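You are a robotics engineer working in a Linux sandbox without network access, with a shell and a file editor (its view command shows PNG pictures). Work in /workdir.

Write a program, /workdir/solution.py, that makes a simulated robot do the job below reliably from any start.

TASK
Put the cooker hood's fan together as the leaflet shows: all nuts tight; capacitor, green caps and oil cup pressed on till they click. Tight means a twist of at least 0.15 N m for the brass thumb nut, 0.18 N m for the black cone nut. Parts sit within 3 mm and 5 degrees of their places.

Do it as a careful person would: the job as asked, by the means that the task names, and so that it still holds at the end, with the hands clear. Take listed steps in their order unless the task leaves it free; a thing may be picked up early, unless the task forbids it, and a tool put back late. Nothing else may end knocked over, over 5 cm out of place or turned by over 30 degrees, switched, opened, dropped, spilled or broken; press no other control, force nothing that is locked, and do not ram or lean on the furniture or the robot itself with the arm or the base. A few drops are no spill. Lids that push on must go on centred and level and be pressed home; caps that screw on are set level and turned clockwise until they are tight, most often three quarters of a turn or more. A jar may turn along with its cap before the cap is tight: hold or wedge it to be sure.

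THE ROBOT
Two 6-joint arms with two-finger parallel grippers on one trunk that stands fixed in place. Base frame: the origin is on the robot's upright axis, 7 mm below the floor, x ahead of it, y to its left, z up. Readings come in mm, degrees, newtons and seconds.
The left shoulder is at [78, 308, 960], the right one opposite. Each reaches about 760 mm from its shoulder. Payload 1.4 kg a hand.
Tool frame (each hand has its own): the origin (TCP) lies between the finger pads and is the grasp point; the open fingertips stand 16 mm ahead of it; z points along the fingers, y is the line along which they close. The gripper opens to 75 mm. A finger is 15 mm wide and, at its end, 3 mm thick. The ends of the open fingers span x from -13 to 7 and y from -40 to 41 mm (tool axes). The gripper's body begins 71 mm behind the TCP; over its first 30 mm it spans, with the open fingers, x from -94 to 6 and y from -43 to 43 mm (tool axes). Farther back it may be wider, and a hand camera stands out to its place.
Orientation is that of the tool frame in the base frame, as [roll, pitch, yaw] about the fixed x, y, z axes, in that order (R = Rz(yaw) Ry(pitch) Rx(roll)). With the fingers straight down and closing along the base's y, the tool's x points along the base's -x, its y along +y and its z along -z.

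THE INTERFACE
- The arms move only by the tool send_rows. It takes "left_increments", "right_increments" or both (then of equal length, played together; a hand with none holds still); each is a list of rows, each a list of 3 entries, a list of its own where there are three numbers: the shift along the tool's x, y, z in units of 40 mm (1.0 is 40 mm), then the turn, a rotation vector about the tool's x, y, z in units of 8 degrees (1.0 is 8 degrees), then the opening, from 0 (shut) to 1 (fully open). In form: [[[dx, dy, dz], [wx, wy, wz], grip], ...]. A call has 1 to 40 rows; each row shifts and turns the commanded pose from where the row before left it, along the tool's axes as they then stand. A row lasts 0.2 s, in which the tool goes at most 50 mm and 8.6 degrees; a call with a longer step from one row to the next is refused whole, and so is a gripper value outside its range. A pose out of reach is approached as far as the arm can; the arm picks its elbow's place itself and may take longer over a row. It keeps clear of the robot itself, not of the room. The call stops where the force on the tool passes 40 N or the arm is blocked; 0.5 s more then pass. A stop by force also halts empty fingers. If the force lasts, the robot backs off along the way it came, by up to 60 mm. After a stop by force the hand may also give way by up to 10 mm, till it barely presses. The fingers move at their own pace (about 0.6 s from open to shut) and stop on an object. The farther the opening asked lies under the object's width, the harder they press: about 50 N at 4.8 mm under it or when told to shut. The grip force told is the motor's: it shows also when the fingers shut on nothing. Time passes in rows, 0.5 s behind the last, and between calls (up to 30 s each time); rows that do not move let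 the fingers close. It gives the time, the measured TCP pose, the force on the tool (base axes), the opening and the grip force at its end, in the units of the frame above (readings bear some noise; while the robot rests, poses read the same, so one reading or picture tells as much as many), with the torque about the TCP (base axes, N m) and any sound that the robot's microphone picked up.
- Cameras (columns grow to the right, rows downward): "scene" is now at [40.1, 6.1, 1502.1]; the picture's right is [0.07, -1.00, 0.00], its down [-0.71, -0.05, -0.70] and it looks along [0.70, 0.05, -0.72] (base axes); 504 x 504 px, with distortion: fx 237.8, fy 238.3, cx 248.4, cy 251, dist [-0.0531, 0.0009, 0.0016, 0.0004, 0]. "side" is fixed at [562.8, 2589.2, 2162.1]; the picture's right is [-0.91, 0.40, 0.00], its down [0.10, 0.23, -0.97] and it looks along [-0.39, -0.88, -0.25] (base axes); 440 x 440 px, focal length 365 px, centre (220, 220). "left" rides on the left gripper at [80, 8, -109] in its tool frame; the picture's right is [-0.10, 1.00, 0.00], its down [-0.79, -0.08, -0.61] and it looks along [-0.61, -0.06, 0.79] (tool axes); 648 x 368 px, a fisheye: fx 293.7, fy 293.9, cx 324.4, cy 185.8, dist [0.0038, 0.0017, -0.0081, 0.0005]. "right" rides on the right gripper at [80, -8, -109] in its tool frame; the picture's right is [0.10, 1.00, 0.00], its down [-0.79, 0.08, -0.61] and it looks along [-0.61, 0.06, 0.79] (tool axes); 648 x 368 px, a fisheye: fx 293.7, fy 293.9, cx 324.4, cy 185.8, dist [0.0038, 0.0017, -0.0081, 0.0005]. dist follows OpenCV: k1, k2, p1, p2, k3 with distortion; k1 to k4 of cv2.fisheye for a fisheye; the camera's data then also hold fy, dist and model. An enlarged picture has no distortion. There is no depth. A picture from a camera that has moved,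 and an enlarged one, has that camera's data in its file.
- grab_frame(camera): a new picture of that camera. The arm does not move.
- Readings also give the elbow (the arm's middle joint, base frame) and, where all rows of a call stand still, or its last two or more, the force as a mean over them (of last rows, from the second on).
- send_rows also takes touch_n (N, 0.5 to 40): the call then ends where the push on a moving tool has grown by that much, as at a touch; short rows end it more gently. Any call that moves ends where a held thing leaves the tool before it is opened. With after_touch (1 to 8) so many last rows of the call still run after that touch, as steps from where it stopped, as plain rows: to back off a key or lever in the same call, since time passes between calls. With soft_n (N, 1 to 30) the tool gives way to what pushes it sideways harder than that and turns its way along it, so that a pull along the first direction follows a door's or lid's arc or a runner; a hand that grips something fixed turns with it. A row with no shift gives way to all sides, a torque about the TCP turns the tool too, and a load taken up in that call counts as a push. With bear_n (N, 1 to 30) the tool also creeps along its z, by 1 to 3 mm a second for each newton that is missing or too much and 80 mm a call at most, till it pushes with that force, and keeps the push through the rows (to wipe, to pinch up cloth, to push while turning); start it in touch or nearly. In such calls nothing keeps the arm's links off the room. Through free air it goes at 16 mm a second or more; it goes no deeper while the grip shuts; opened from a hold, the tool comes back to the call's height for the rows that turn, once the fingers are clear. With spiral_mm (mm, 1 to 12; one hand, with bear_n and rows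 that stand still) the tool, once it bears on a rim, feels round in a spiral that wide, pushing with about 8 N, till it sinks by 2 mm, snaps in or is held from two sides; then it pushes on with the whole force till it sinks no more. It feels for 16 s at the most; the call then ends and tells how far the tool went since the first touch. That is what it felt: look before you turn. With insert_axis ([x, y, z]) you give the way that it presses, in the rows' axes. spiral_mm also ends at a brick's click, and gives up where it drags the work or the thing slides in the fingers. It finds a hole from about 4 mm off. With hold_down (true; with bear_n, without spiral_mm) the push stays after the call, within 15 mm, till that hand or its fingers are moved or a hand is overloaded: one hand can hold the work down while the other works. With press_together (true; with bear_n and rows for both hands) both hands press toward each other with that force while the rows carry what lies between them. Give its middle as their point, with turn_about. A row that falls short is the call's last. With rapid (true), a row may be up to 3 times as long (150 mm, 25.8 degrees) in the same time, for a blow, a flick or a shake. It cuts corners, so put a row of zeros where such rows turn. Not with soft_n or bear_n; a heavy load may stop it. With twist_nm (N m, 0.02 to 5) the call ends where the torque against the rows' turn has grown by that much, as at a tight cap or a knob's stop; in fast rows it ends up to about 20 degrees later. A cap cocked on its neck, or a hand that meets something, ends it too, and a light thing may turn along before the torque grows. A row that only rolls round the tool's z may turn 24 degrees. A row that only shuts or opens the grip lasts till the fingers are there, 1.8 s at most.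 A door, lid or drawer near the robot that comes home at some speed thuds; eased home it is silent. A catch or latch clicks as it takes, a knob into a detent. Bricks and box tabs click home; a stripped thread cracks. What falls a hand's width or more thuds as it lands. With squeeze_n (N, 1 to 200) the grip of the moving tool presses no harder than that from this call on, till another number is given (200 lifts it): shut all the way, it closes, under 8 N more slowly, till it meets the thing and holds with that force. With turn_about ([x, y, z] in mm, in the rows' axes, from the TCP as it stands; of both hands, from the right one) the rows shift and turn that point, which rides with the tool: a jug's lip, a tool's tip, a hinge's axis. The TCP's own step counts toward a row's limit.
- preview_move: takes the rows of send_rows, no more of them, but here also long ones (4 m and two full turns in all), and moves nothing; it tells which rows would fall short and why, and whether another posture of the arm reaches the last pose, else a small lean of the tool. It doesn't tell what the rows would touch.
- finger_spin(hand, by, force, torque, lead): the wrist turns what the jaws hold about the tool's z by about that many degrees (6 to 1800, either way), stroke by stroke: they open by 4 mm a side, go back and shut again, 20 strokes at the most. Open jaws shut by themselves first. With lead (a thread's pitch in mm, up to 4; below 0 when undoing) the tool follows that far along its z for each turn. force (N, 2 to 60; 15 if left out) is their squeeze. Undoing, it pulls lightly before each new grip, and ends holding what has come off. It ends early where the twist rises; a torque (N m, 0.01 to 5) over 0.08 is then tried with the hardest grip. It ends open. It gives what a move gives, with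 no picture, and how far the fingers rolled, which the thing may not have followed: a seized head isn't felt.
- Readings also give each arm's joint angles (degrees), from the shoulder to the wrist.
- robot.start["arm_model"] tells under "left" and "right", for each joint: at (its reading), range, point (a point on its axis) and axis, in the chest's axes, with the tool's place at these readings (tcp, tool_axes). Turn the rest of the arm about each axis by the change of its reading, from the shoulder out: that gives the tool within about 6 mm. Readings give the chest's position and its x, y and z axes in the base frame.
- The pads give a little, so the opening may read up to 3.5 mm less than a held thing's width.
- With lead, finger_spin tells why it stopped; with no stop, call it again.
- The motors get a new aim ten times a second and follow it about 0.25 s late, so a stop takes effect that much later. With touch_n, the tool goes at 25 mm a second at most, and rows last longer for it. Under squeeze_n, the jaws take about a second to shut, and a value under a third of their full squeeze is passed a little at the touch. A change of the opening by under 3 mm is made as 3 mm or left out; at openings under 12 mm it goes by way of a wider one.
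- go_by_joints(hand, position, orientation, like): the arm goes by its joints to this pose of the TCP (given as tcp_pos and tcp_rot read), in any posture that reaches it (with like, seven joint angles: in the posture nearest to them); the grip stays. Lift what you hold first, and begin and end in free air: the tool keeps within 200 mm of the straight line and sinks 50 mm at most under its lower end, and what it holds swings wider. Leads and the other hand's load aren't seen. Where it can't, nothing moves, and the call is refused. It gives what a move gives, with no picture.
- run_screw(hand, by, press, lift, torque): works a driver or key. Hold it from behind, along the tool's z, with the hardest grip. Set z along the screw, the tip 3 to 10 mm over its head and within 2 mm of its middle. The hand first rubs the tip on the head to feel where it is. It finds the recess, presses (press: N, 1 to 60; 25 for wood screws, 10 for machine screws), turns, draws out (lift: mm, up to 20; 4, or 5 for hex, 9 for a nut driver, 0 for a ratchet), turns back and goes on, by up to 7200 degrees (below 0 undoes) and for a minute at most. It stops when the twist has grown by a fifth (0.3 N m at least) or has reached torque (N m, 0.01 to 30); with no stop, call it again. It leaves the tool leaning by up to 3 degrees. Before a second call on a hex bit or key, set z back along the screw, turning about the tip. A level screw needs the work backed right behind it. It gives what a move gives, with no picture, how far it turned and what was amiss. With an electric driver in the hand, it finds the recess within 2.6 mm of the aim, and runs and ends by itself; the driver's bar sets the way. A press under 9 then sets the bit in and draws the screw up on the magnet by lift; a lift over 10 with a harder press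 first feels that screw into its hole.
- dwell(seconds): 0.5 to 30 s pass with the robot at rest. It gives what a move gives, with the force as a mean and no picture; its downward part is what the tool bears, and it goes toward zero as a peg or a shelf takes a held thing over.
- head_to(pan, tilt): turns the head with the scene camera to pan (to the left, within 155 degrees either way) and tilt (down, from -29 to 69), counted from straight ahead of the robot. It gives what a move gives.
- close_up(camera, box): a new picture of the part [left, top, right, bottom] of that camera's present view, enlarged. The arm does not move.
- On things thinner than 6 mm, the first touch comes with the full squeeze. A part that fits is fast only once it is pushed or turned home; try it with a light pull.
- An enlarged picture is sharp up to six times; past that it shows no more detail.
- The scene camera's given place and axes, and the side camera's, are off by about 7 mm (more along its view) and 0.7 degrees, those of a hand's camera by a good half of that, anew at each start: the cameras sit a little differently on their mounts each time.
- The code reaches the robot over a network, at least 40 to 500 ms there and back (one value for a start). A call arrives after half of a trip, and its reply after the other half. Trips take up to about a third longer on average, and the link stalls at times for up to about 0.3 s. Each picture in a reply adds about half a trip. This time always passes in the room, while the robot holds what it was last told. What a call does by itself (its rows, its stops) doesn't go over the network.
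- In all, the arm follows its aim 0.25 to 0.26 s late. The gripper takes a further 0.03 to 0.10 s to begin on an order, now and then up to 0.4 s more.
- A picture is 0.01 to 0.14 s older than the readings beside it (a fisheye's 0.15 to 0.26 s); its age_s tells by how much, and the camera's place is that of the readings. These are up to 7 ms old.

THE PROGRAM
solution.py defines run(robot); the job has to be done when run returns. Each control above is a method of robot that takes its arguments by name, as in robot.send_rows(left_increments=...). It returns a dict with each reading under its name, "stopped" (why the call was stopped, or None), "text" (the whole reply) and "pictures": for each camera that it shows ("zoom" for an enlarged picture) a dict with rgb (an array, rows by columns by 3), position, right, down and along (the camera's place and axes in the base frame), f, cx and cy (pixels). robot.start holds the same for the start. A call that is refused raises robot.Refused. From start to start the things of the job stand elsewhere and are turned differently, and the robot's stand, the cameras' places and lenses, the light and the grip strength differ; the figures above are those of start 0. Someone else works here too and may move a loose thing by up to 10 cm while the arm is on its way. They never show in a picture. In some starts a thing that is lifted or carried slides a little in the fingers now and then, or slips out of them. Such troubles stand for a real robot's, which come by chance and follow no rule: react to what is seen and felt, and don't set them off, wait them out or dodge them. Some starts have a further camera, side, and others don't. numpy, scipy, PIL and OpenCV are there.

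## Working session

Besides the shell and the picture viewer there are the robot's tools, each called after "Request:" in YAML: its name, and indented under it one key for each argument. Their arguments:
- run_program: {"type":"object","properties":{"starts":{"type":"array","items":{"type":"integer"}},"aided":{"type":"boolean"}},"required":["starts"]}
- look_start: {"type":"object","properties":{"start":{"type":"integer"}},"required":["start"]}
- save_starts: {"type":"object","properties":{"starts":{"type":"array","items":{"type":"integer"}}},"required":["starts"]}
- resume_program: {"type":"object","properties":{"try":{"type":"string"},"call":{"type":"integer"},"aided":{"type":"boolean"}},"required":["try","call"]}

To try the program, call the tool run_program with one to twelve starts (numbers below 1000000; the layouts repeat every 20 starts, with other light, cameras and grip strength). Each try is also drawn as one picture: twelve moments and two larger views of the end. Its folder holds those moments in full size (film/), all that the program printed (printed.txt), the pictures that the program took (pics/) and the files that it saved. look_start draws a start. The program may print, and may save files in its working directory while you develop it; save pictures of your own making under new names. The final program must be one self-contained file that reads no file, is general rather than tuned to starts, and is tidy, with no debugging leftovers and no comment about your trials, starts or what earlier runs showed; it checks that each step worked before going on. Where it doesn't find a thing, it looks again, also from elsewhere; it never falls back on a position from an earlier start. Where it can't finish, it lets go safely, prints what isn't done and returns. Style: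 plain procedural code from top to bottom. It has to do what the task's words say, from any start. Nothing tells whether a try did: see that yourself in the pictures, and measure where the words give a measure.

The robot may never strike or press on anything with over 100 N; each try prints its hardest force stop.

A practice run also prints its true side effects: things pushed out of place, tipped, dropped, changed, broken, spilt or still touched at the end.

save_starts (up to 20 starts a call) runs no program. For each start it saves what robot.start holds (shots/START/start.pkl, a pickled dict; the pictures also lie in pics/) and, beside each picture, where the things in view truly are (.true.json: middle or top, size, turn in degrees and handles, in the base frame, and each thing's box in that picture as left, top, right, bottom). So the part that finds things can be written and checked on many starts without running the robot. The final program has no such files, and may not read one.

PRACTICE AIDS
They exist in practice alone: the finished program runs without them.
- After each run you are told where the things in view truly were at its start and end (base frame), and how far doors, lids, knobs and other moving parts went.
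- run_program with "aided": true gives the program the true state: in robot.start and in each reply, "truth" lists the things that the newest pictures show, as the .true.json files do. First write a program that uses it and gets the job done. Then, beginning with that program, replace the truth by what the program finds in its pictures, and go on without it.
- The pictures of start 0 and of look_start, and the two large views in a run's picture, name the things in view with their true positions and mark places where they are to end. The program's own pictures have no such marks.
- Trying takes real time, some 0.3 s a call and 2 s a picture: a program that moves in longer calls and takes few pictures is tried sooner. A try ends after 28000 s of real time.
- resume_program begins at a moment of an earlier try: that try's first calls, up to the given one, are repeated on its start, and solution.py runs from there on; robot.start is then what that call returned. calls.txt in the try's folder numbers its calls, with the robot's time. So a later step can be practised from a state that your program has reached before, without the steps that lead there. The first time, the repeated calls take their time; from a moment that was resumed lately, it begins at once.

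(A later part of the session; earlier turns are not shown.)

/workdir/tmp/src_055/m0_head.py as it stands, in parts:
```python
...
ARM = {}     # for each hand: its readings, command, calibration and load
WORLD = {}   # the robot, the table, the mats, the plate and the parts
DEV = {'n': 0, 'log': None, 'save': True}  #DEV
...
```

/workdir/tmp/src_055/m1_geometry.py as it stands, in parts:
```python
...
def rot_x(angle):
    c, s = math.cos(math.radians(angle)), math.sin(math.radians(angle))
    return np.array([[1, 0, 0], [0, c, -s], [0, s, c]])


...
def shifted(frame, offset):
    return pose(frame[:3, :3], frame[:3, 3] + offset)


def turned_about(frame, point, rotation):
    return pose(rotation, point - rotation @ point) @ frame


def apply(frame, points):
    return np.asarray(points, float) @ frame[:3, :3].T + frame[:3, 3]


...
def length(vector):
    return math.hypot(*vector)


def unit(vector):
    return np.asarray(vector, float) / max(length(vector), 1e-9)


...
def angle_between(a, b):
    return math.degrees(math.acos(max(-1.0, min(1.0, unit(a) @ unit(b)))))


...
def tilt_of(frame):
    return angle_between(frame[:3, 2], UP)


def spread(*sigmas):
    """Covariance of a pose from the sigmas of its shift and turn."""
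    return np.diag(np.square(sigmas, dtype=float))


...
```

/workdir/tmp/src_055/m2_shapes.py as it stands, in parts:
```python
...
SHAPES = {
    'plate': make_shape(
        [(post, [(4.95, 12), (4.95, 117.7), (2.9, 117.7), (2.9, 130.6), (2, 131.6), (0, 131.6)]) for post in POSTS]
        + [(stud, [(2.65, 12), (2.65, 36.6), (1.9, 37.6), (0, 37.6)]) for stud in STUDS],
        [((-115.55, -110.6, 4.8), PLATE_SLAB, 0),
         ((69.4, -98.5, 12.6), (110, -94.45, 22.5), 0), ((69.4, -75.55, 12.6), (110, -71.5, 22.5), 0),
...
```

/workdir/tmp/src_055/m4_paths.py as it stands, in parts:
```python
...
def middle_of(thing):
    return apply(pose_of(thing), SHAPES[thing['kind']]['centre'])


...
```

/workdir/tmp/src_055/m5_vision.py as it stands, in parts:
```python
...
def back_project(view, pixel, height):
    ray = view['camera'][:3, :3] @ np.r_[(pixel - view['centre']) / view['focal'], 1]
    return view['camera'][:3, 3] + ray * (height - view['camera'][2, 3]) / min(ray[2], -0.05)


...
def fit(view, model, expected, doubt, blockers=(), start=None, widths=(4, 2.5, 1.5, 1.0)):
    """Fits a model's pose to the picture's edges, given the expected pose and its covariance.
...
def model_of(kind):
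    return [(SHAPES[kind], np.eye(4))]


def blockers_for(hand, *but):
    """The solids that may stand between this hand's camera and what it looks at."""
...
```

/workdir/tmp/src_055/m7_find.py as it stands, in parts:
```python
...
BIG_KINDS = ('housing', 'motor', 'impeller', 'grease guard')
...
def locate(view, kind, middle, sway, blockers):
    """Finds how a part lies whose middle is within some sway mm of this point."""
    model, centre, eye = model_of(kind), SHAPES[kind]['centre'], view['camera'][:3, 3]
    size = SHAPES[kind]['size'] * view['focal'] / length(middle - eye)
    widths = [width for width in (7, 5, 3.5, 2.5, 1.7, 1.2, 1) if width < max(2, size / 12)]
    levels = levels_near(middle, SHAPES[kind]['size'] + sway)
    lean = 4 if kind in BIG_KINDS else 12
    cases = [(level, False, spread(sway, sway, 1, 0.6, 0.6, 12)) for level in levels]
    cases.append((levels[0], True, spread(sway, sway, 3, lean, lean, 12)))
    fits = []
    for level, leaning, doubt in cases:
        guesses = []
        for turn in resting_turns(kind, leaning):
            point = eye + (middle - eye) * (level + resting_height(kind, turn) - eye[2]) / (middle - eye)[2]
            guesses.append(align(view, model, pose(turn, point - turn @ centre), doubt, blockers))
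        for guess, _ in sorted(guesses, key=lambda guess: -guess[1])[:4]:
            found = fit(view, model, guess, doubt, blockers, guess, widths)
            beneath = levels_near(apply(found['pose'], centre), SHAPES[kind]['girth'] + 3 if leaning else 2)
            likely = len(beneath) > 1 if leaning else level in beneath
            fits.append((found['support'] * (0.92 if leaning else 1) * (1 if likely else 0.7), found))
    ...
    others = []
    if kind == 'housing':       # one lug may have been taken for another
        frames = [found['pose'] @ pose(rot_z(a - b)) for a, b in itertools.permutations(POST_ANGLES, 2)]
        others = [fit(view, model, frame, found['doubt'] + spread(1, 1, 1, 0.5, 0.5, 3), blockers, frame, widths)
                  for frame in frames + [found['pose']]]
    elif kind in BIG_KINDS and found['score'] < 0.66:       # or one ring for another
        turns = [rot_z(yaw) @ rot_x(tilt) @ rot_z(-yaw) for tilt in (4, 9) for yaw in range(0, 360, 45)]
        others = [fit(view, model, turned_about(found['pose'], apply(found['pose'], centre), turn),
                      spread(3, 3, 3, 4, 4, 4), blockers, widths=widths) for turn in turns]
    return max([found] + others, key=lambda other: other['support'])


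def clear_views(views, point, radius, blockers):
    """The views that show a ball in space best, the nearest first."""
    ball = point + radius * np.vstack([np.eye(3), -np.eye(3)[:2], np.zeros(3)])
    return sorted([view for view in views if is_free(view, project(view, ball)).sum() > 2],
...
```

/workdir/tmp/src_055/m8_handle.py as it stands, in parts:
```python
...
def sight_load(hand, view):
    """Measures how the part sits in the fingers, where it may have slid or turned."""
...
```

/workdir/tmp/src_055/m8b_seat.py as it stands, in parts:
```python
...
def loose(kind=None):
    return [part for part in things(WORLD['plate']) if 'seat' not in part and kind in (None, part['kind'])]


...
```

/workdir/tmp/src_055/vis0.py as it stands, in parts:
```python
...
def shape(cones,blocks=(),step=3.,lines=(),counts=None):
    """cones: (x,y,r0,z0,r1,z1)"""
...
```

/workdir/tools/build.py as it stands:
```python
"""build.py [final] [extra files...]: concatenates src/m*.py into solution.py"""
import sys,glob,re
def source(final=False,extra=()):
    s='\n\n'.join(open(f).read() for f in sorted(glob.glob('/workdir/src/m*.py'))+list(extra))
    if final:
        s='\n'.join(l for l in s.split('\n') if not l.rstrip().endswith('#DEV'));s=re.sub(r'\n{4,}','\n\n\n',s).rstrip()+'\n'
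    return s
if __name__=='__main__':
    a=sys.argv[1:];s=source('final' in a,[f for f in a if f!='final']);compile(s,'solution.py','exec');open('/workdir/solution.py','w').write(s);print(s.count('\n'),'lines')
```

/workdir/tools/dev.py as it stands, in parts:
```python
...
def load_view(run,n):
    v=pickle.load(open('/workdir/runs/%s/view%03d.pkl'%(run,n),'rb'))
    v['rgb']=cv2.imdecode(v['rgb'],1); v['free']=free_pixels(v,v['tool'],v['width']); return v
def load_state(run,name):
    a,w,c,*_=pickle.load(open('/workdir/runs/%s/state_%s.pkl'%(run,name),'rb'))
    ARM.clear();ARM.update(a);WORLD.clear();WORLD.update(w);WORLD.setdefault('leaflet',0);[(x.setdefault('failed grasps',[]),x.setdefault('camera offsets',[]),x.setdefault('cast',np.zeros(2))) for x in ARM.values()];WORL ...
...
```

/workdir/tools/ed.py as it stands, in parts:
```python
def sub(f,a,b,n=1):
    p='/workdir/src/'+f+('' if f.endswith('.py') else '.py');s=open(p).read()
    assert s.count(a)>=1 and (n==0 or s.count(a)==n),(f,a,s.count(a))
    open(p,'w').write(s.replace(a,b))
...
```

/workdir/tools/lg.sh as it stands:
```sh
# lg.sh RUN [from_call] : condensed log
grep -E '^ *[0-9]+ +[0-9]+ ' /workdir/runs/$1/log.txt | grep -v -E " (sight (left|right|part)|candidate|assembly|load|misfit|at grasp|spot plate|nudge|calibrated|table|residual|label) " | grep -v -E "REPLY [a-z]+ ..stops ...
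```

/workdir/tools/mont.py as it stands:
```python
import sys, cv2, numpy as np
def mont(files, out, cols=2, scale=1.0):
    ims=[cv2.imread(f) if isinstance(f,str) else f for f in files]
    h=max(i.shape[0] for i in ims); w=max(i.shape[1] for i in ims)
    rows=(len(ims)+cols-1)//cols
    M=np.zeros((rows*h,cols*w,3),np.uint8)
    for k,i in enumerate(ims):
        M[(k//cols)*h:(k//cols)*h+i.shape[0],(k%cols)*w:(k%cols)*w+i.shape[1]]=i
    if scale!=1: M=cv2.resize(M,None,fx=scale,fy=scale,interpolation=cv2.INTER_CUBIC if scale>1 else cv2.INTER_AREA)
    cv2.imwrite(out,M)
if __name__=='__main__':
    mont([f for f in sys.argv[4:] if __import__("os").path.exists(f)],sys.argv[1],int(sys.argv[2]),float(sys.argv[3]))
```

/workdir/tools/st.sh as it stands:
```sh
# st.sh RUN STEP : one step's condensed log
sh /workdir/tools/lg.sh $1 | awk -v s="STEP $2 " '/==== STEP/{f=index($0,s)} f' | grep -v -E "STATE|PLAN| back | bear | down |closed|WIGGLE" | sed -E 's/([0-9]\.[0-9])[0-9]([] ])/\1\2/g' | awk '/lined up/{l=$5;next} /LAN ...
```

```bash
cd /workdir && sh tools/st.sh 055_start232 1 150 | grep -vE 'assembly|load|lined' | head -60; echo; sh tools/st.sh 055_start239 8 150 | grep -vE 'assembly|load|lined|hover|arrived|at grasp' | head -70
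```

```text
199 ==== STEP 1 rubber mount
201 inspect rubber mount left 73 0.7 0.2 [-0.5 0.3 -0.2]
201 ends 0.0 0.0 0.9 0.13
201 PICK left rubber mount (60, 18, 0) [281.2 384.5 733.0]
203 hover -0.8 32
204 arrived [-0.6 -0.8 0.9]
228 LANDED rubber mount 83 [-9.3 2.9 19.5 2.1 8.4 -0.0] [0.7 0.1 2.4] miss 0.0
241 LANDED rubber mount 88 [4.9 -0.8 8.4 -0.2 -0.8 0. ] [-1.9 0.5 1.1] miss 0.1
253 LANDED rubber mount 93 [4.6 -0.5 8.1 -0.5 -1.3 0. ] [-2.2 0. 1.1] miss 0.0
263 LANDED rubber mount 98 [5.3 0.2 8.9 -0.5 -1.8 0. ] [-1.3 0.3 1.2] miss 0.0
273 LANDED rubber mount 103 [5.0 -0.5 9.6 -0.9 -1.4 0.0] [-1.9 0.4 0.8] miss 0.2
286 LANDED rubber mount 108 [5.4 -0.5 7.8 -0.9 -1.3 0.0] [-2.1 0.5 1.9] miss 0.2
288 SET DOWN left [373.5 501.5 743.0] 0.0
299 inspect rubber mount left 111 0.7 0.2 [-0.1 0.1 2.5]
299 ends 0.0 0.0 0.8 0.13
299 PICK left rubber mount (105, 12, 0) [333.3 668.0 734.8]
301 hover 1.1 32
303 arrived [-0.6 -0.4 -1.1]
329 LANDED rubber mount 121 [-0.2 0.1 5.7 -0.6 0.0 0. ] [1.5 -1. 2. ] miss 0.4
348 mount left [-0.1 -0.0 -0.2]
352 LANDED rubber mount 130 [-0.7 0.2 7.8 -0.4 -0.3 0. ] [1.1 -0.1 1.9] miss 0.5
356 PUSHED [-1.0 0.8 25.8 -0.0 0.0 0. ]
360 SEAT rubber mount 133 0.8 [-0.2 61.6 12.6] 0.0

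694 ==== STEP 8 spacer
696 inspect spacer right 205 0.8 89.9 [0.7 0.0 2.3]
696 ends 0.0 0.0 -0.2 -0.09
696 PICK right spacer (0, -78, 0) [346.5 -199.7 761.5]
704 SET DOWN right [388.8 -45.9 769.2] 90.0
713 inspect spacer right 210 0.8 89.9 [0.5 -0.4 0.0]
713 ends 0.0 0.0 -0.4 -0.21
713 PICK left spacer (180, 54, 0) [392.7 -46.7 770.4]
746 LANDED spacer 222 [-1.1 1.1 -0.2 0.4 -1.7 -0.0] [-5.9 2.4 8.3] miss 0.6
766 LANDED spacer 228 [2.5 -1.8 6.2 -0.6 -0.7 0. ] [-0.9 0.3 1.9] miss 0.3
785 LANDED spacer 235 [-2.8 2.6 -1.3 1.0 0.1 -0.0] [-4.4 0.4 5.9] miss 0.3
796 LANDED spacer 240 [0.8 -1.3 0.3 -0.8 -1.3 0.0] [-5.1 0.8 6.5] miss 0.3
827 LANDED spacer 248 [-0.7 3.2 8.8 -2.8 -7.1 0.0] [-1.4 -0.4 0.3] miss 0.8
833 SET DOWN left [406.7 430.7 760.2] 0.0
834 REPLY left ['stopped in row 22 (left hand): the held thing left the tool; the commanded pose is now the measured one']
836 BUMP left [-1.2 1.3 -5.0 0.1 0.1 0.1]
836 LOST spacer 1.0 15.7
842 inspect housing left 252 0.7 0.1 [-1.1 1.5 -0.4]
844 inspect spacer left 253 0.0 88.3 [-1.2 3.1 1.5]
852 inspect housing left 257 0.7 0.0 [0.4 -0.4 0.5]
854 inspect spacer left 258 0.7 89.5 [-1.1 -0.9 0.9]
854 ends 0.0 0.0 -0.4 -0.1
854 PICK left spacer (0, -84, 0) [321.2 334. 760.4]
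862 SET DOWN left [412.4 432.8 769.2] 90.0
871 inspect spacer left 263 0.8 89.3 [-0.4 0.8 0.6]
871 ends 0.0 0.0 -0.5 -0.22
871 PICK left spacer (0, -48, 0) [414.5 433.6 770.8]
880 SET DOWN left [407.5 429.6 762.2] 13.0
889 inspect spacer left 268 0.8 0.3 [1.0 -0.5 -1.8]
889 ends 0.0 0.0 0.7 0.33
889 PICK left spacer (90, 12, 0) [407.1 430.3 762.1 ]
914 LANDED spacer 277 [1.1 -0.5 8.2 -1.0 -1.4 0. ] [-2.2 0.4 -0.4] miss 0.4
918 PUSHED [0.5 0.3 38.4 -0.0 0.2 0. ]
922 SEAT spacer 280 0.7 [1.0 -0.8 58.6] 0.49
```

```bash
cd /workdir/runs/055_start232 && python3 ../../tools/mont.py /workdir/tmp/m.png 4 0.5 v073.jpg v076.jpg v078.jpg v080.jpg v082.jpg v083.jpg v087.jpg v088.jpg && awk '$2>=204 && $2<=241' log.txt | grep -vE 'nudge|residual' | cut -c1-140
```

```text
 360  204 arrived [-0.65 -0.85  0.92]
 364  209 sight part 75 0.87 [ 0.02  0.17 -0.13 -0.11 -0.    0.07]
 366  211 at grasp [-0.58 -0.17 -0.29  0.06  0.17 -0.05]
 369  212 closed rubber mount 17.7 20
 369  213 load 76 0.58 [-0.94  0.1   0.17 -0.45  0.35  0.15]
 371  214 STATE held214 cpu 50.33
 375  216 assembly 77 0.7 [-2.   -0.01  0.42 -0.31  0.09 -0.03]
 375  217 assembly 78 0.56 [-0.31 -0.35 -0.05 -0.21 -0.29  0.05]
 375  217 load 78 0.58 [-0.21 -0.04  0.35 -0.34  0.01  0.11]
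 377  219 assembly 79 0.61 [0.92 0.74 0.85 0.29 0.2  0.04]
 377  219 load 79 0.59 [-0.1   0.03  0.13 -0.08 -0.09  0.03]
 381  223 assembly 80 0.68 [-0.06  0.88  0.66 -0.32  0.05  0.09]
 381  224 assembly 81 0.67 [ 0.23 -0.36  0.23  0.13  0.06  0.01]
 381  224 load 81 0.58 [-0.04  0.01  0.07 -0.14  0.    0.05]
 381  224 lined up 0 0.09 [-2.26  0.46 -4.56  0.06  1.1  -0.  ]
 384  226 assembly 82 0.43 [-0.08 -0.62  0.03 -0.01 -0.    0.01]
 384  226 load 82 0.57 [-0.07  0.05  0.02  0.07 -0.3  -0.02]
 384  226 WIGGLE [ 3.5  -0.73  6.18 -0.21 -0.28  0.  ]
 388  228 assembly 83 0.0 [0. 0. 0. 0. 0. 0.]
 388  228 load 83 0.49 [-13.59  -1.58  14.     1.09  -9.78  -0.19]
 388  228 LANDED rubber mount 83 [-9.37  2.9  19.56  2.17  8.44 -0.03] [0.7 0.1 2.4]
 391  230 assembly 84 0.5 [-0.55  0.03 -0.68 -0.25 -0.41 -0.07]
 391  230 load 84 0.49 [-0.08  0.02  0.07 -0.1  -0.2   0.01]
 393  232 assembly 85 0.55 [ 0.37  0.07  0.59  0.17 -0.01  0.01]
 393  232 load 85 0.47 [ 0.01 -0.   -0.03 -0.12 -0.06  0.01]
 398  238 assembly 86 0.75 [ 0.01  0.46  0.41 -0.25  0.02 -0.08]
 398  239 assembly 87 0.64 [-0.01 -0.29  0.07  0.02  0.    0.  ]
 398  239 load 87 0.47 [-0.04  0.01  0.04  0.07  0.01 -0.01]
 398  239 lined up 0 0.13 [-1.1   0.23 -2.31  0.06  0.48 -0.  ]
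 400  241 assembly 88 0.0 [0. 0. 0. 0. 0. 0.]
 400  241 load 88 0.47 [-0.06 -0.02  0.05  0.02 -0.41 -0.  ]
 400  241 LANDED rubber mount 88 [ 4.93 -0.85  8.42 -0.24 -0.84  0.  ] [-1.9  0.5  1.1]
```

View /workdir/tmp/m.png

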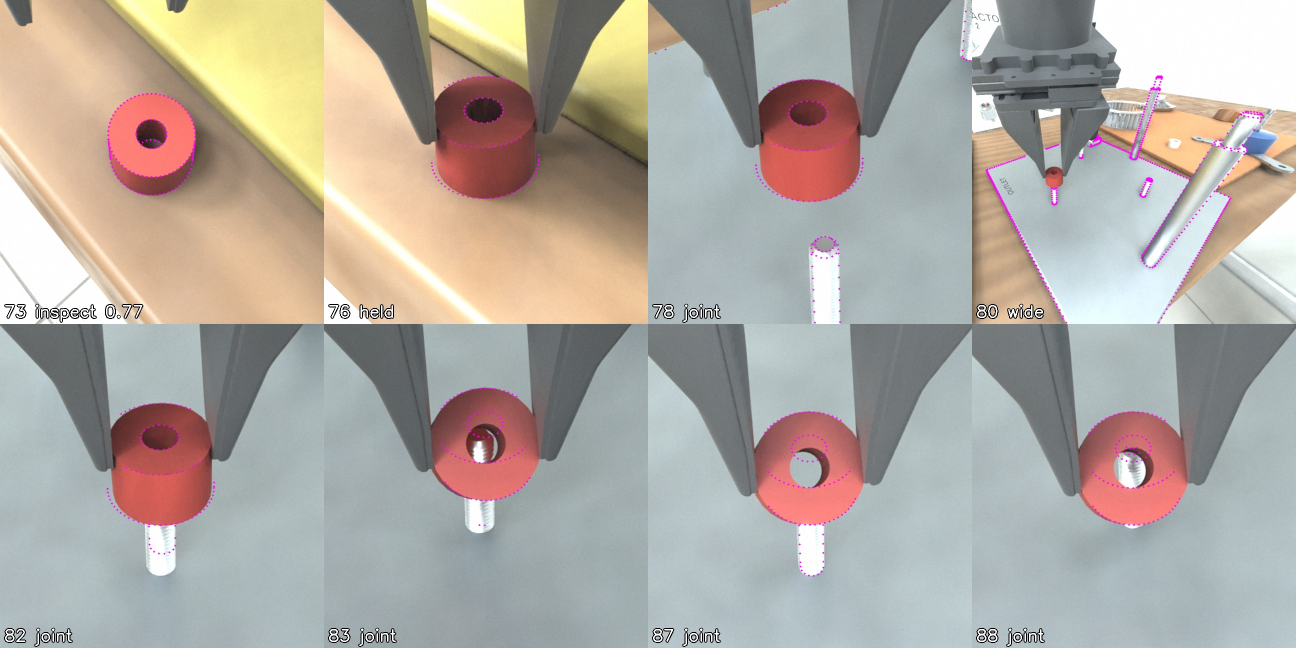

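```bash
cd /workdir && cat > tools/u70.py <<'EOF'
import re,glob,sys,collections
st=collections.defaultdict(list)
for pat in sys.argv[1:]:
  for f in sorted(glob.glob('/workdir/runs/%s_start*/log.txt'%pat)):
    cur=None
    def flush():
        if cur and cur['n']: st[(cur['kind'])].append((cur['tilt'],cur['n'],cur['ok'],f.split('/')[3]))
    for l in open(f):
        m=re.search(r'PICK (\w+) (.*) \((-?\d+), (-?\d+), (-?\d+)\)',l)
        if m: flush();cur=dict(kind=m[2],tilt=int(m[4]),n=0,ok=False)
        elif 'LANDED' in l and cur: cur['n']+=1
        elif ' SEAT ' in l and cur: cur['ok']=True
    flush()
for k,v in st.items():
    d=collections.defaultdict(list)
    for t,n,ok,r in v:d[t].append((n,ok))
    print('%-13s'%k,' | '.join('%d: %d/%d/%d'%(t,len(x),sum(n>1 for n,_ in x),sum(not ok for _,ok in x)) for t,x in sorted(d.items())))
print('tilt: picks/multi-landing/failed')
EOF
python3 tools/u70.py 048 049 053 055; cat tools/dev.py; cat tools/ed.py
```

```text
capacitor     12: 32/3/3 | 18: 3/0/0 | 24: 2/0/0 | 42: 2/0/0 | 48: 1/1/1 | 54: 1/1/1
rubber mount  -36: 2/0/0 | 0: 2/0/0 | 6: 4/0/0 | 12: 69/6/3 | 18: 12/1/1 | 24: 7/0/0 | 30: 11/2/0 | 36: 1/0/0 | 48: 1/0/0 | 54: 1/0/0
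motor         12: 19/0/0 | 18: 11/0/0 | 24: 3/0/0 | 30: 2/0/0
thumb nut     6: 1/0/0 | 12: 78/2/0 | 18: 9/0/0 | 24: 5/0/0 | 30: 9/0/0 | 36: 2/0/0 | 54: 2/1/0
spacer        -12: 1/0/0 | 12: 6/0/0 | 18: 9/0/0 | 24: 5/1/0 | 36: 9/3/0 | 48: 2/0/0 | 54: 1/1/1
impeller      12: 1/0/0 | 18: 4/0/0 | 24: 4/0/0 | 30: 7/0/0 | 36: 12/0/0 | 42: 4/0/0
cone nut      12: 5/1/0 | 18: 9/1/0 | 24: 5/0/0 | 30: 1/0/0 | 36: 11/0/0 | 48: 1/0/0
housing       12: 1/0/0 | 18: 8/1/0 | 24: 8/0/0 | 30: 5/0/0 | 36: 7/0/0 | 42: 2/1/0
green cap     12: 45/2/2 | 18: 6/0/0 | 24: 20/0/0 | 30: 8/0/0 | 36: 6/0/0 | 42: 8/0/0 | 54: 1/0/0
grease guard  24: 3/0/0 | 30: 4/0/0 | 36: 2/0/0 | 42: 11/1/0 | 48: 3/0/0 | 54: 7/0/0
oil cup       12: 1/0/0 | 18: 4/0/0 | 24: 6/0/0 | 30: 4/0/0 | 36: 4/0/0 | 42: 10/0/0 | 48: 1/0/0
tilt: picks/multi-landing/failed
"""from dev import *  -> all of the program's modules + helpers to load runs"""
import sys,os,glob,pickle,json
sys.path.insert(0,'/workdir/tools')
from build import source
from mont import mont
open('/workdir/tmp/sol_dev.py','w').write(source())
exec(compile(source(),'/workdir/tmp/sol_dev.py','exec'),globals())
DEV['save']=False; DEV['log']=sys.stdout
def load_view(run,n):
    v=pickle.load(open('/workdir/runs/%s/view%03d.pkl'%(run,n),'rb'))
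    v['rgb']=cv2.imdecode(v['rgb'],1); v['free']=free_pixels(v,v['tool'],v['width']); return v
def load_state(run,name):
    a,w,c,*_=pickle.load(open('/workdir/runs/%s/state_%s.pkl'%(run,name),'rb'))
    ARM.clear();ARM.update(a);WORLD.clear();WORLD.update(w);WORLD.setdefault('leaflet',0);[(x.setdefault('failed grasps',[]),x.setdefault('camera offsets',[]),x.setdefault('cast',np.zeros(2))) for x in ARM.values()];WORLD.setdefault('slack',0);DEV['calls']=c
def recalibrated(v):
    v['tool']=tool_at(v['hand'],v['q']);v['camera']=v['tool']@camera_mount(v['hand'],ARM[v['hand']]['calibration']);v['free']=free_pixels(v,v['tool'],v['width']);return v
NAMES={'fan back plate':'plate','fan motor':'motor','rubber mount':'rubber mount','white shaft spacer':'spacer','fan impeller':'impeller','fan housing':'housing','grease guard':'grease guard','brass thumb nut':'thumb nut','black cone nut':'cone nut','green push cap':'green cap','black capacitor':'capacitor','brown oil cup':'oil cup'}
def truth(s):
    """true things of start s in the program's own frame: kind, centre, tilt, size"""
    L={}
    for f in glob.glob('/workdir/shots/%d/pics/*.true.json'%s):
        for t in json.load(open(f))['things']:L[t['name'],tuple(t['centre'])]=t
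    p=[t for t in L.values() if t['name']=='fan back plate'][0]
    G=WORLD['plate']['pose']@invert(pose(rot_z(p['yaw']),[*p['centre'][:2],p['foot_top_z'][0]]))
    return [(NAMES.get(t['name'],t['name']),apply(G,t['centre']),t['tilt'],t['size']) for t in L.values()]
def sub(f,a,b,n=1):
    p='/workdir/src/'+f+('' if f.endswith('.py') else '.py');s=open(p).read()
    assert s.count(a)>=1 and (n==0 or s.count(a)==n),(f,a,s.count(a))
    open(p,'w').write(s.replace(a,b))
def func(f,name,new):
    """replace a whole top-level function"""
    import re
    p='/workdir/src/'+f+('' if f.endswith('.py') else '.py');s=open(p).read()
    m=re.search(r'^def %s\(.*?(?=^\S|\Z)'%name,s,re.S|re.M);assert m,name
    tail='\n\n\n' if m.end()<len(s) else '\n'
    open(p,'w').write(s[:m.start()]+(new.strip('\n')+tail if new else '')+s[m.end():])
```

```bash
cd /workdir && sh tools/st.sh 055_start231 16 150 | grep -vE 'assembly|load|lined|hover|arrived|at grasp' | head -40; grep -E 'PLAN oil' runs/055_start231/log.txt | cut -c1-200;  sh tools/st.sh 055_start225 14 150 | grep -vE 'assembly|load|lined|hover|arrived|at grasp' | head -40; grep -B3 -A12 LOST runs/055_start226/log.txt | grep -vE 'nudge|residual' | cut -c1-150
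```

```text
1249 ==== STEP 16 oil cup
1251 inspect oil cup right 339 0.6 179.6 [0.0 -0.4 -0.6]
1251 PICK right oil cup (210, -138, 0) [512.2 -502.5 773.5]
1260 inspect oil cup right 342 0.5 179.5 [3.2 -1.0 -3.1]
1260 PICK right oil cup (180, -138, 0) [511.7 -502.3 773.3]
1264 inspect oil cup right 344 0.5 179.6 [0.2 0.0 -0.1]
1264 PICK right oil cup (180, -138, 0) [511.9 -502.3 773.2]
1268 inspect oil cup right 346 0.5 179.4 [0.3 0.6 0.0]
1268 PICK right oil cup (180, -138, 0) [512.4 -501.6 773.2]
1278 inspect oil cup right 349 0.5 179.6 [4.5 0.3 -3.2]
1278 PICK right oil cup (240, -138, 0) [512.8 -501.7 773.5]
1282 inspect oil cup right 351 0.7 0.6 [-0.2 1.0 2.6]
1282 PICK right oil cup (300, 24, 0) [512.5 -500.8 747.1]
1311 LANDED oil cup 360 [0.5 0.5 10.8 1.7 -1.7 0. ] [-1.5 -1.6 0.4] miss 0.1
1315 REPLY right ['heard: snap']
1317 PUSHED [-0.0 -0.0 14.5 0.1 -0.1 -0. ]
1318 CENTRE? [1.6 0.4 14.5 0.0 -0.1 0. ]
1318 CENTRE [1.6 0.4 3.1 0. 0. 0. ]
1320 CENTRE [0.5 -0.0 2.4 0. 0. 0. ]
1323 CENTRED [0.6 0. 14.4 0. 0.0 -0. ]
1327 SEAT oil cup 366 0.8 [-0.1 -1.0 152.9] 0.36
2841 1251 PLAN oil cup None {'left': np.float64(24.051293079157993), 'right': np.float64(17.529683922296314)} 144.72
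2861 1260 PLAN oil cup None {'left': np.float64(24.051293079157993), 'right': np.float64(17.529683922296314)} 147.28
2874 1264 PLAN oil cup None {'left': np.float64(24.051293079157993), 'right': np.float64(17.529683922296314)} 150.14
2886 1268 PLAN oil cup None {'left': np.float64(24.051293079157993), 'right': np.float64(17.529683922296314)} 153.01
2907 1278 PLAN oil cup None {'left': np.float64(24.051293079157993), 'right': np.float64(17.529683922296314)} 155.99
2918 1282 PLAN oil cup (np.float64(22.645740453208088), 'right', (300, 24, 0), -180) {'left': np.float64(24.051293079157993), 'right': np.float64(17.529683922296314)} 158.88
1059 ==== STEP 14 green cap
1062 inspect green cap left 326 0.7 89.9 [0.0 -0.6 2.0]
1062 PICK left green cap (180, 114, 0) [578.6 253.5 752.8]
1076 SET DOWN left [383.0 472.8 761.2] 90.0
1085 inspect green cap left 331 0.7 89.5 [-0.4 1.0 -0.3]
1085 PICK left green cap (165, 54, 0) [379.2 471.3 763.3]
1097 SET DOWN left [384.7 481.7 753.3] 0.0
1106 inspect green cap left 336 0.7 179.8 [0.9 -0.3 -2.7]
1106 PICK left green cap (150, -138, 0) [381.7 476.9 771.5]
1121 SET DOWN left [382.5 490.2 764.6] 103.0
1130 inspect green cap left 341 0.7 89.5 [3.4 5.9 -4.7 ]
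1130 PICK left green cap (180, 54, 0) [386.3 475.6 763.5]
1166 LANDED green cap 351 [0.3 0.1 8. -0.6 -1.4 -0. ] [-1.3 1.1 0.5] miss 0.1
1170 REPLY left ['heard: snap']
1172 PUSHED [-0.0 0.2 11.3 -0.1 -0.0 0. ]
1176 SEAT green cap 354 0.7 [-0.1 -99.9 120.3] 0.16
1727  839 REPLY left ['stopped in row 23 (left hand): the held thing left the tool; the commanded pose is now the measured one']
1729  841 BUMP left [ -8.25 -70.66 -37.07   2.79  -3.28 -27.15]
1729  841 LOST housing 0.0 3.8
1735  845 assembly 243 0.7 [ 2.07 -1.6   0.7  -0.06 -0.1  -0.22]
1737  847 inspect housing left 244 0.17 0.56 [ 75.14 -52.25 -79.22]
1750  853 candidate housing [436. 226. 851.] 0.27 0.7 1.08
1750  853 candidate housing [628.  94. 851.] 0.11 0.0 None
1756  855 inspect housing left 248 0.76 0.95 [ 0.67  0.9  -0.09]
1756  855 PLAN housing (np.float64(17.051463045851385), 'left', (15, 24, -1), 0) {'left': np.float64(6.241649252864309), 'right': np.float64(9.5346399
1756  855 PICK left housing (15, 24, -1) [422.47 212.79 756.41]
1766  857 sight part 249 0.7 [-0.33 -0.91  0.56 -0.02  0.1  -0.05]
1766  857 hover 0.33 37
1768  858 arrived [-0.94 -0.84 -1.11]
1769  860 sight part 250 0.72 [ 0.06 -0.21  0.13 -0.01 -0.08 -0.03]
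```

```bash
cd /workdir/runs/055_start231 && python3 ../../tools/mont.py /workdir/tmp/m.png 4 0.5 v339.jpg v342.jpg v344.jpg v351.jpg ../055_start225/v326.jpg ../055_start225/v331.jpg ../055_start225/v336.jpg ../055_start225/v341.jpg && grep -E 'inspect oil' log.txt
```

```text
2841 1251 inspect oil cup right 339 0.63 179.61 [ 0.06 -0.45 -0.63]
2861 1260 inspect oil cup right 342 0.55 179.59 [ 3.29 -1.05 -3.15]
2874 1264 inspect oil cup right 344 0.54 179.69 [ 0.27  0.07 -0.11]
2886 1268 inspect oil cup right 346 0.52 179.42 [0.34 0.66 0.02]
2907 1278 inspect oil cup right 349 0.59 179.63 [ 4.55  0.32 -3.29]
2918 1282 inspect oil cup right 351 0.77 0.68 [-0.27  1.07  2.61]
```

View /workdir/tmp/m.png

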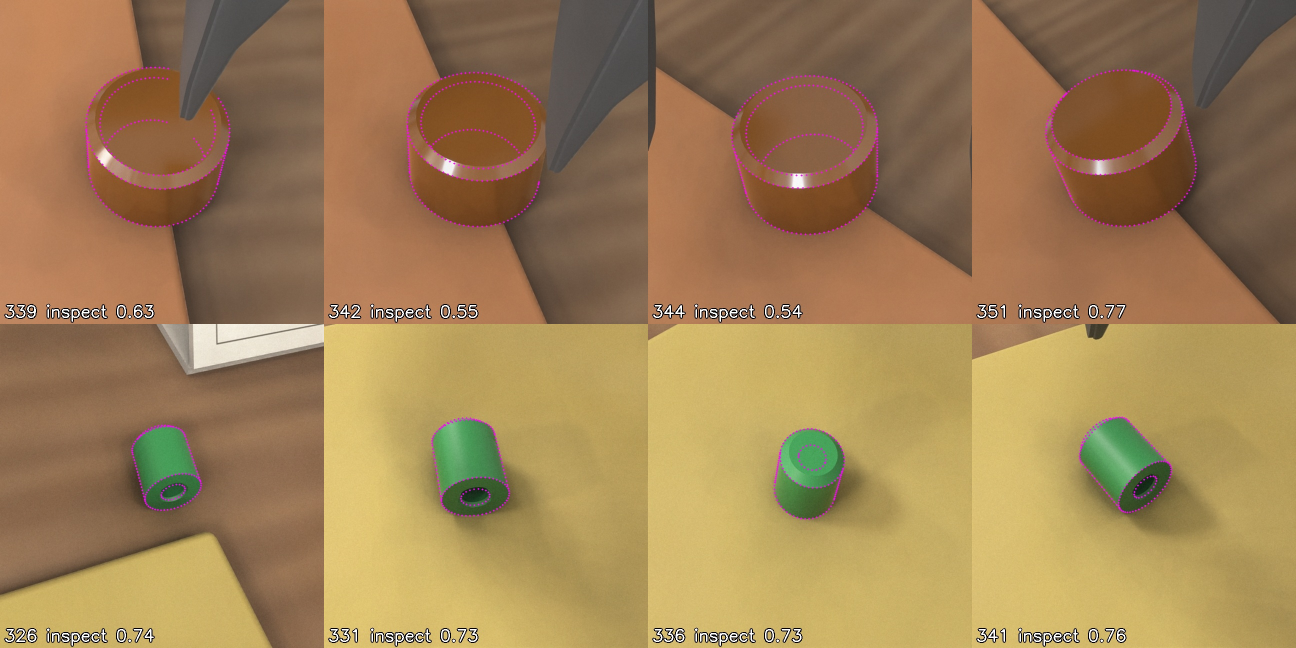

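```bash
cd /workdir/tools && cat > u71.py <<'EOF'
from dev import *
import dev
def trace(run,state,n,kind,where=None):
    load_state(run,state);v=load_view(run,n)
    c=back_project(v,v['centre'],WORLD['table']+10+SHAPES[kind]['centre'][2])
    part=min(loose(kind),key=lambda p:length(middle_of(p)-c))
    middle=middle_of(part) if length(middle_of(part)-c)<15 else c
    blockers=blockers_for(v['hand'],part)
    old=dev.fit
    def f(*a,**k):
        r=old(*a,**k);print('   tilt %5.1f -> %5.1f z %.1f score %.2f support %.0f'%(tilt_of(a[2]),tilt_of(r['pose']),apply(r['pose'],SHAPES[kind]['centre'])[2]-WORLD['table'],r['score'],r['support']));return r
    dev.fit=f;r=locate(v,kind,middle,5,blockers);dev.fit=old
    print(run,n,tilt_of(r['pose']),r['score'])
    for w in ((7,4,2.5,1.5,1),(4,2.5,1.5,1),(12,9,7,4,2.5,1.5,1)):
        fr=r['pose']@turned_about(np.eye(4),SHAPES[kind]['centre'],rot_x(180))
        o=f(v,model_of(kind),fr,spread(1.5,1.5,1,3,3,8),blockers,fr,w)
trace('055_start231','15',339,'oil cup');trace('055_start231','15',344,'oil cup');trace('055_start225','13',336,'green cap')
EOF
python3 u71.py
```

```text
   tilt  90.0 ->  90.0 z 22.7 score 0.16 support -94
   tilt  90.0 ->  90.1 z 23.2 score 0.18 support -63
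   tilt  90.0 ->  90.2 z 22.9 score 0.21 support -25
   tilt  90.0 ->  89.9 z 23.4 score 0.17 support -66
   tilt  90.0 ->  90.1 z 32.9 score 0.14 support -146
   tilt  90.0 ->  90.0 z 33.1 score 0.20 support -30
   tilt  90.0 ->  89.9 z 32.9 score 0.15 support -102
   tilt  90.0 ->  90.0 z 32.6 score 0.13 support -124
   tilt  90.0 ->  94.4 z 21.5 score 0.18 support -71
   tilt  90.0 ->  90.3 z 24.1 score 0.18 support -67
   tilt  28.0 ->  38.4 z 23.2 score 0.16 support -107
   tilt  90.0 ->  86.5 z 22.6 score 0.19 support -39
055_start231 339 90.2234083273618 0.20511645568404183
   tilt  89.8 ->  94.2 z 22.9 score 0.19 support -50
   tilt  89.8 ->  90.9 z 23.0 score 0.13 support -70
   tilt  89.8 ->  98.4 z 22.5 score 0.30 support 28
   tilt  90.0 ->  87.6 z 27.7 score 0.25 support 6
   tilt  90.0 ->  89.9 z 22.7 score 0.16 support -139
   tilt  90.0 ->  89.8 z 23.0 score 0.17 support -118
   tilt  90.0 ->  89.9 z 22.5 score 0.14 support -204
   tilt  90.0 ->  88.8 z 33.0 score 0.30 support 99
   tilt  90.0 ->  90.0 z 33.5 score 0.17 support -139
   tilt  90.0 ->  91.2 z 34.6 score 0.17 support -179
   tilt  90.0 ->  90.3 z 32.3 score 0.18 support -130
   tilt 152.0 -> 150.6 z 13.4 score 0.19 support -104
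   tilt  90.0 ->  83.9 z 23.1 score 0.28 support 50
   tilt 152.0 -> 152.3 z 11.7 score 0.21 support -59
   tilt  28.0 ->  18.3 z 18.6 score 0.20 support -84
055_start231 344 88.84826080269345 0.30453518390746237
   tilt  91.2 ->  96.9 z 34.4 score 0.24 support -19
   tilt  91.2 ->  96.8 z 34.7 score 0.24 support -14
   tilt  91.2 ->  99.9 z 34.5 score 0.35 support 231
   tilt   0.0 ->   0.0 z 9.0 score 0.00 support 0
   tilt  90.0 ->  90.0 z 7.9 score 0.00 support 0
   tilt  90.0 ->  90.0 z 7.9 score 0.00 support 0
   tilt  90.0 ->  90.0 z 7.9 score 0.00 support 0
   tilt   0.0 ->   0.0 z 19.0 score 0.00 support 0
   tilt  90.0 ->  90.0 z 17.9 score 0.00 support 0
   tilt  90.0 ->  90.0 z 17.9 score 0.00 support 0
   tilt  90.0 ->  90.0 z 17.9 score 0.00 support 0
   tilt   0.0 ->   0.0 z 9.0 score 0.00 support 0
   tilt  90.0 ->  90.0 z 7.9 score 0.00 support 0
   tilt  90.0 ->  90.0 z 7.9 score 0.00 support 0
   tilt  90.0 ->  90.0 z 7.9 score 0.00 support 0
055_start225 336 0.0 0.0
   tilt 180.0 -> 180.0 z 9.0 score 0.00 support 0
   tilt 180.0 -> 180.0 z 9.0 score 0.00 support 0
   tilt 180.0 -> 180.0 z 9.0 score 0.00 support 0
```

```bash
cd /workdir/tools && sed -i "s/back_project(v,v\['centre'\],/back_project(v,np.array(v['rgb'].shape[1::-1])\/2,/" u71.py && python3 u71.py
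```

```text
   tilt   0.0 ->   0.9 z 14.5 score 0.24 support -22
   tilt 180.0 -> 178.9 z 14.8 score 0.32 support 116
   tilt  90.0 ->  89.5 z 25.8 score 0.19 support -85
   tilt  90.0 ->  90.7 z 22.6 score 0.20 support -76
   tilt   0.0 ->   0.7 z 25.6 score 0.42 support 319
   tilt 180.0 -> 179.6 z 24.6 score 0.62 support 755
   tilt  90.0 ->  89.2 z 32.3 score 0.17 support -124
   tilt  90.0 ->  89.0 z 34.3 score 0.18 support -107
   tilt  14.0 ->   1.2 z 24.0 score 0.48 support 372
   tilt   0.0 ->   1.6 z 16.4 score 0.27 support 35
   tilt  14.0 ->   9.9 z 25.7 score 0.38 support 226
   tilt 180.0 -> 176.1 z 15.0 score 0.29 support 55
055_start231 339 179.6059663285633 0.6231509982136086
   tilt   0.4 ->   0.7 z 26.3 score 0.47 support 414
   tilt   0.4 ->   0.8 z 24.9 score 0.08 support -312
   tilt   0.4 ->   0.7 z 26.0 score 0.47 support 398
   tilt   0.0 ->   1.3 z 14.5 score 0.33 support 125
   tilt 180.0 -> 179.7 z 14.8 score 0.23 support -30
   tilt  90.0 ->  89.6 z 24.2 score 0.26 support 21
   tilt  90.0 ->  89.7 z 22.9 score 0.22 support -42
   tilt   0.0 ->   0.7 z 25.6 score 0.41 support 328
   tilt 180.0 -> 179.7 z 24.3 score 0.54 support 661
   tilt  90.0 ->  89.6 z 31.3 score 0.23 support -34
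   tilt  90.0 ->  89.5 z 32.4 score 0.17 support -152
   tilt   0.0 ->   3.5 z 18.1 score 0.35 support 175
   tilt  14.0 ->  12.6 z 21.1 score 0.24 support -16
   tilt  14.0 ->   9.3 z 30.9 score 0.36 support 208
   tilt  14.0 ->   8.2 z 25.7 score 0.26 support 13
055_start231 344 179.65548107893352 0.5447410568777376
   tilt   0.3 ->   0.8 z 26.1 score 0.36 support 234
   tilt   0.3 ->   0.6 z 26.4 score 0.56 support 638
   tilt   0.3 ->   0.7 z 27.0 score 0.65 support 809
   tilt   0.0 ->   0.1 z 20.6 score 0.87 support 612
   tilt 180.0 -> 179.8 z 19.3 score 0.74 support 436
   tilt  90.0 ->  90.2 z 15.9 score 0.40 support 138
   tilt  90.0 ->  89.5 z 17.3 score 0.31 support 50
   tilt   0.0 ->   0.3 z 21.7 score 0.88 support 633
   tilt 180.0 -> 179.7 z 19.7 score 0.76 support 444
   tilt  14.0 ->  10.3 z 16.8 score 0.51 support 248
   tilt  14.0 ->  13.1 z 17.5 score 0.52 support 256
055_start225 336 0.09144915585448386 0.8709429961873236
   tilt 179.9 -> 179.6 z 20.4 score 0.75 support 439
   tilt 179.9 -> 179.6 z 20.3 score 0.75 support 444
   tilt 179.9 -> 179.6 z 20.3 score 0.75 support 439
```

```bash
cd /workdir/tools && cat > /tmp/e.py <<'EOF'
from ed import *
sub('m7_find',"""                      spread(3, 3, 3, 4, 4, 4), blockers, widths=widths) for turn in turns]
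""","""                      spread(3, 3, 3, 4, 4, 4), blockers, widths=widths) for turn in turns]
    elif kind in ('oil cup', 'green cap') and abs(found['pose'][2, 2]) > 0.7:     # or the chamfer for the open end
        away = unit((middle - eye) * (1, 1, 0))
        frames = [shifted(found['pose'] @ turned_about(np.eye(4), centre, rot_x(flip)), step * away)
                  for flip in (0, 180) for step in (-3, -1.5, 0, 1.5, 3)]
        others = [fit(view, model, frame, spread(2, 2, 1.5, 1, 1, 1), blockers, frame, widths) for frame in frames]
""")
EOF
PYTHONPATH=.:$PYTHONPATH python3 /tmp/e.py && cat > u72.py <<'EOF'
from dev import *
import re
n_all=0;t0=time.time();gain=[]
for pat in sys.argv[1:]:
  for f in sorted(glob.glob('/workdir/runs/%s*/log.txt'%pat)):
    run=f.split('/')[3];state=None
    for l in open(f):
        m=re.search(r'STATE (\d+|plate|stock) ',l)
        if m:state=m[1]
        m=re.search(r'inspect (oil cup|green cap) (\w+) (\d+) ([\d.]+) ([\d.]+)',l)
        if m and state and float(m[4])>0.4:
            kind,n=m[1],int(m[3])
            try:load_state(run,state);v=load_view(run,n)
            except Exception as e:continue
            c=back_project(v,np.array(v['rgb'].shape[1::-1])/2,WORLD['table']+6+SHAPES[kind]['centre'][2])
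            if not loose(kind):continue
            part=min(loose(kind),key=lambda p:length(middle_of(p)-c))
            middle=middle_of(part) if length(middle_of(part)-c)<12 else c
            r=locate(v,kind,middle,5,blockers_for(v['hand'],part));n_all+=1;gain.append(r['score']-float(m[4]))
            if abs(tilt_of(r['pose'])-float(m[5]))>8 or abs(r['score']-float(m[4]))>0.12:print(run,kind,n,m[4],m[5],'-> %.2f %.1f'%(r['score'],tilt_of(r['pose'])))
print(n_all,time.time()-t0,np.mean(gain))
EOF
python3 u72.py 055 049
```

```text
055_start219 green cap 275 0.76 0.24 -> 0.91 0.2
055_start219 oil cup 331 0.58 179.47 -> 0.85 0.6
055_start219 oil cup 334 0.59 179.46 -> 0.88 0.6
055_start220 green cap 263 0.76 179.85 -> 0.93 0.1
055_start221 green cap 294 0.75 0.09 -> 0.89 0.2
055_start221 oil cup 348 0.64 0.26 -> 0.85 0.3
055_start222 oil cup 390 0.7 15.98 -> 0.88 16.0
055_start225 green cap 336 0.73 179.81 -> 0.89 0.2
055_start231 oil cup 339 0.63 179.61 -> 0.86 0.4
055_start231 oil cup 342 0.55 179.59 -> 0.87 0.5
055_start231 oil cup 344 0.54 179.69 -> 0.82 0.4
055_start231 oil cup 346 0.52 179.42 -> 0.85 0.6
055_start231 oil cup 349 0.59 179.63 -> 0.82 0.4
055_start235 oil cup 362 0.71 0.47 -> 0.85 0.5
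055_start239 green cap 336 0.71 0.26 -> 0.90 0.3
049_start181 green cap 257 0.71 0.26 -> 0.87 0.2
049_start185 oil cup 343 0.64 13.51 -> 0.84 13.6
049_start190 oil cup 353 0.61 179.67 -> 0.87 0.4
049_start191 oil cup 376 0.6 179.53 -> 0.88 0.4
049_start191 oil cup 379 0.6 179.68 -> 0.88 0.3
049_start196 oil cup 350 0.6 179.63 -> 0.84 0.4
049_start196 oil cup 367 0.8 90.04 -> 0.60 89.4
049_start196 oil cup 370 0.82 90.38 -> 0.62 91.2
133 113.26581406593323 0.0390031379847311
```

```bash
cd /workdir/tools && cat > /tmp/e.py <<'EOF'
from ed import *
sub('m7_find',"""    elif kind in ('oil cup', 'green cap') and abs(found['pose'][2, 2]) > 0.7:     # or the chamfer for the open end
""","""    elif kind not in BIG_KINDS:     # or one end for the other
""")
EOF
PYTHONPATH=.:$PYTHONPATH python3 /tmp/e.py && sed -i 's/(oil cup|green cap)/(oil cup|green cap|thumb nut|cone nut|spacer|rubber mount|capacitor)/; s/if abs(tilt_of(r\[.pose.\])-float(m\[5\]))>8/fold=(lambda t:min(t,180-t)) if kind in TUBE_BORES else (lambda t:t*(kind!="capacitor"))\n            if abs(fold(tilt_of(r["pose"]))-fold(float(m[5])))>8/' u72.py && (python3 u72.py 055 > ../tmp/o1.txt & python3 u72.py 049 > ../tmp/o2.txt; wait; cat ../tmp/o1.txt ../tmp/o2.txt | grep -v 'oil cup.* 0\.[0-9]$')
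```

```text
055_start219 green cap 275 0.76 0.24 -> 0.91 0.2
055_start220 rubber mount 83 0.82 0.24 -> 0.94 0.2
055_start220 thumb nut 129 0.53 0.48 -> 0.65 3.4
055_start220 green cap 263 0.76 179.85 -> 0.93 0.1
055_start221 green cap 294 0.75 0.09 -> 0.89 0.2
055_start222 spacer 212 0.55 90.35 -> 0.32 89.8
055_start222 spacer 260 0.78 0.29 -> 0.96 179.7
055_start222 oil cup 390 0.7 15.98 -> 0.88 16.0
055_start225 thumb nut 144 0.5 0.33 -> 0.66 1.4
055_start225 thumb nut 186 0.49 0.9 -> 0.63 3.5
055_start225 green cap 336 0.73 179.81 -> 0.89 0.2
055_start226 thumb nut 172 0.53 0.3 -> 0.65 1.9
055_start231 rubber mount 104 0.76 0.21 -> 0.95 179.8
055_start231 thumb nut 165 0.5 0.59 -> 0.63 2.3
055_start232 rubber mount 73 0.77 0.26 -> 0.92 0.4
055_start232 rubber mount 111 0.76 0.21 -> 0.91 0.2
055_start235 spacer 205 0.83 0.25 -> 0.97 0.4
055_start236 spacer 206 0.74 0.12 -> 0.93 179.9
055_start239 green cap 336 0.71 0.26 -> 0.90 0.3
206 183.73743081092834 0.043551122293858276
049_start181 thumb nut 147 0.51 1.29 -> 0.64 2.3
049_start181 spacer 193 0.81 0.49 -> 0.94 179.5
049_start181 green cap 257 0.71 0.26 -> 0.87 0.2
049_start182 spacer 215 0.84 0.33 -> 0.96 179.7
049_start185 rubber mount 77 0.83 0.27 -> 0.15 34.7
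049_start185 rubber mount 108 0.76 0.2 -> 0.93 0.3
049_start185 oil cup 343 0.64 13.51 -> 0.84 13.6
049_start188 rubber mount 82 0.81 0.39 -> 0.94 179.6
049_start190 rubber mount 89 0.79 0.2 -> 0.93 179.8
049_start190 rubber mount 103 0.83 0.22 -> 0.95 0.2
049_start190 thumb nut 153 0.44 1.16 -> 0.65 2.9
049_start191 rubber mount 108 0.77 0.24 -> 0.95 0.2
049_start191 thumb nut 200 0.56 0.58 -> 0.68 2.1
049_start191 spacer 249 0.76 0.39 -> 0.97 179.8
049_start192 rubber mount 72 0.77 0.19 -> 0.91 179.6
049_start192 thumb nut 132 0.41 0.31 -> 0.46 17.7
049_start193 spacer 217 0.81 0.43 -> 0.95 179.6
049_start196 spacer 222 0.76 0.46 -> 0.93 179.5
049_start196 cone nut 250 0.63 0.16 -> 0.79 1.1
049_start197 rubber mount 88 0.72 0.43 -> 0.91 0.6
049_start197 rubber mount 91 0.54 0.69 -> 0.95 179.2
206 186.09852814674377 0.03330776729959616
```

```bash
cd /workdir/tools && cat > /tmp/e.py <<'EOF'
from ed import *
sub('m7_find',"""    elif kind not in BIG_KINDS:     # or one end for the other
""","""    elif kind in ('oil cup', 'green cap'):      # or the chamfered end for the open one
""")
sub('m7_find',"others = [fit(view, model, frame, spread(2, 2, 1.5, 1, 1, 1), blockers, frame, widths) for frame in frames]",
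"others = [fit(view, model, frame, spread(2, 2, 1.5, 0.3, 0.3, 1), blockers, frame, widths) for frame in frames]")
sub('m8_handle',"""        fits = []
        for drop, turn in itertools.product(np.arange(0, min(0.7 * model[0][0]['height'], 22), 7), (-16, -8, 0, 8, 16)):
""","""        slips = list(itertools.product(np.arange(0, min(0.7 * model[0][0]['height'], 22), 7), (-16, -8, 0, 8, 16)))
        if arm['part']['kind'] not in BIG_KINDS:
            slips += [(0, way * turn) for way in (1, -1) for turn in range(28, 80, 12)]
        fits = []
        for drop, turn in slips:
""")
EOF
PYTHONPATH=.:$PYTHONPATH python3 /tmp/e.py && cat > u73.py <<'EOF'
"""replay sight_load over held states"""
from dev import *
import re,io
n_all=0;t0=time.time()
for pat in sys.argv[1:]:
  for f in sorted(glob.glob('/workdir/runs/%s*/log.txt'%pat)):
    run=f.split('/')[3];hand=None
    for l in open(f):
        m=re.search(r'STATE (held\d+) ',l)
        if m:
            load_state(run,m[1]);hand=[h for h in ARM if ARM[h]['part']][0];told=False
        if ' PICK ' in l or 'LOST' in l:hand=None
        m=re.search(r' load (\d+) ([\d.]+)',l)
        if m and hand:
            v=load_view(run,int(m[1]));ARM[hand]['q']=v['q'];DEV['log']=io.StringIO();sight_load(hand,v);n_all+=1
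            a=ARM[hand];piv=angle_between(a['hold'][:3,2],a['first_hold'][:3,2])
            sc=float(re.search(r' load \d+ ([\d.]+)',DEV['log'].getvalue())[1])
            c=SHAPES[a['part']['kind']]['centre'];sl=length(apply(a['hold'],c)-apply(a['first_hold'],c))
            if (piv>14 or sl>7) and not told:print(run,a['part']['kind'],m[1],m[2],'-> %.2f pivot %.0f slid %.1f'%(sc,piv,sl),flush=True);told=True
print(n_all,time.time()-t0)
EOF
(python3 u73.py 055 > ../tmp/o1.txt 2>&1 & python3 u73.py 049 > ../tmp/o2.txt 2>&1; wait; cat ../tmp/o1.txt ../tmp/o2.txt)
```

```text
055_start226 housing 254 0.29 -> 0.55 pivot 8 slid 11.2
055_start232 rubber mount 83 0.49 -> 0.91 pivot 47 slid 4.3
055_start235 thumb nut 140 0.71 -> 0.71 pivot 15 slid 3.8
055_start239 rubber mount 111 0.81 -> 0.80 pivot 15 slid 2.2
055_start239 spacer 246 0.55 -> 0.54 pivot 7 slid 13.6
1320 151.6571180820465
049_start189 rubber mount 97 0.76 -> 0.76 pivot 14 slid 3.3
049_start193 rubber mount 129 0.79 -> 0.98 pivot 15 slid 9.7
1253 135.31007623672485
```

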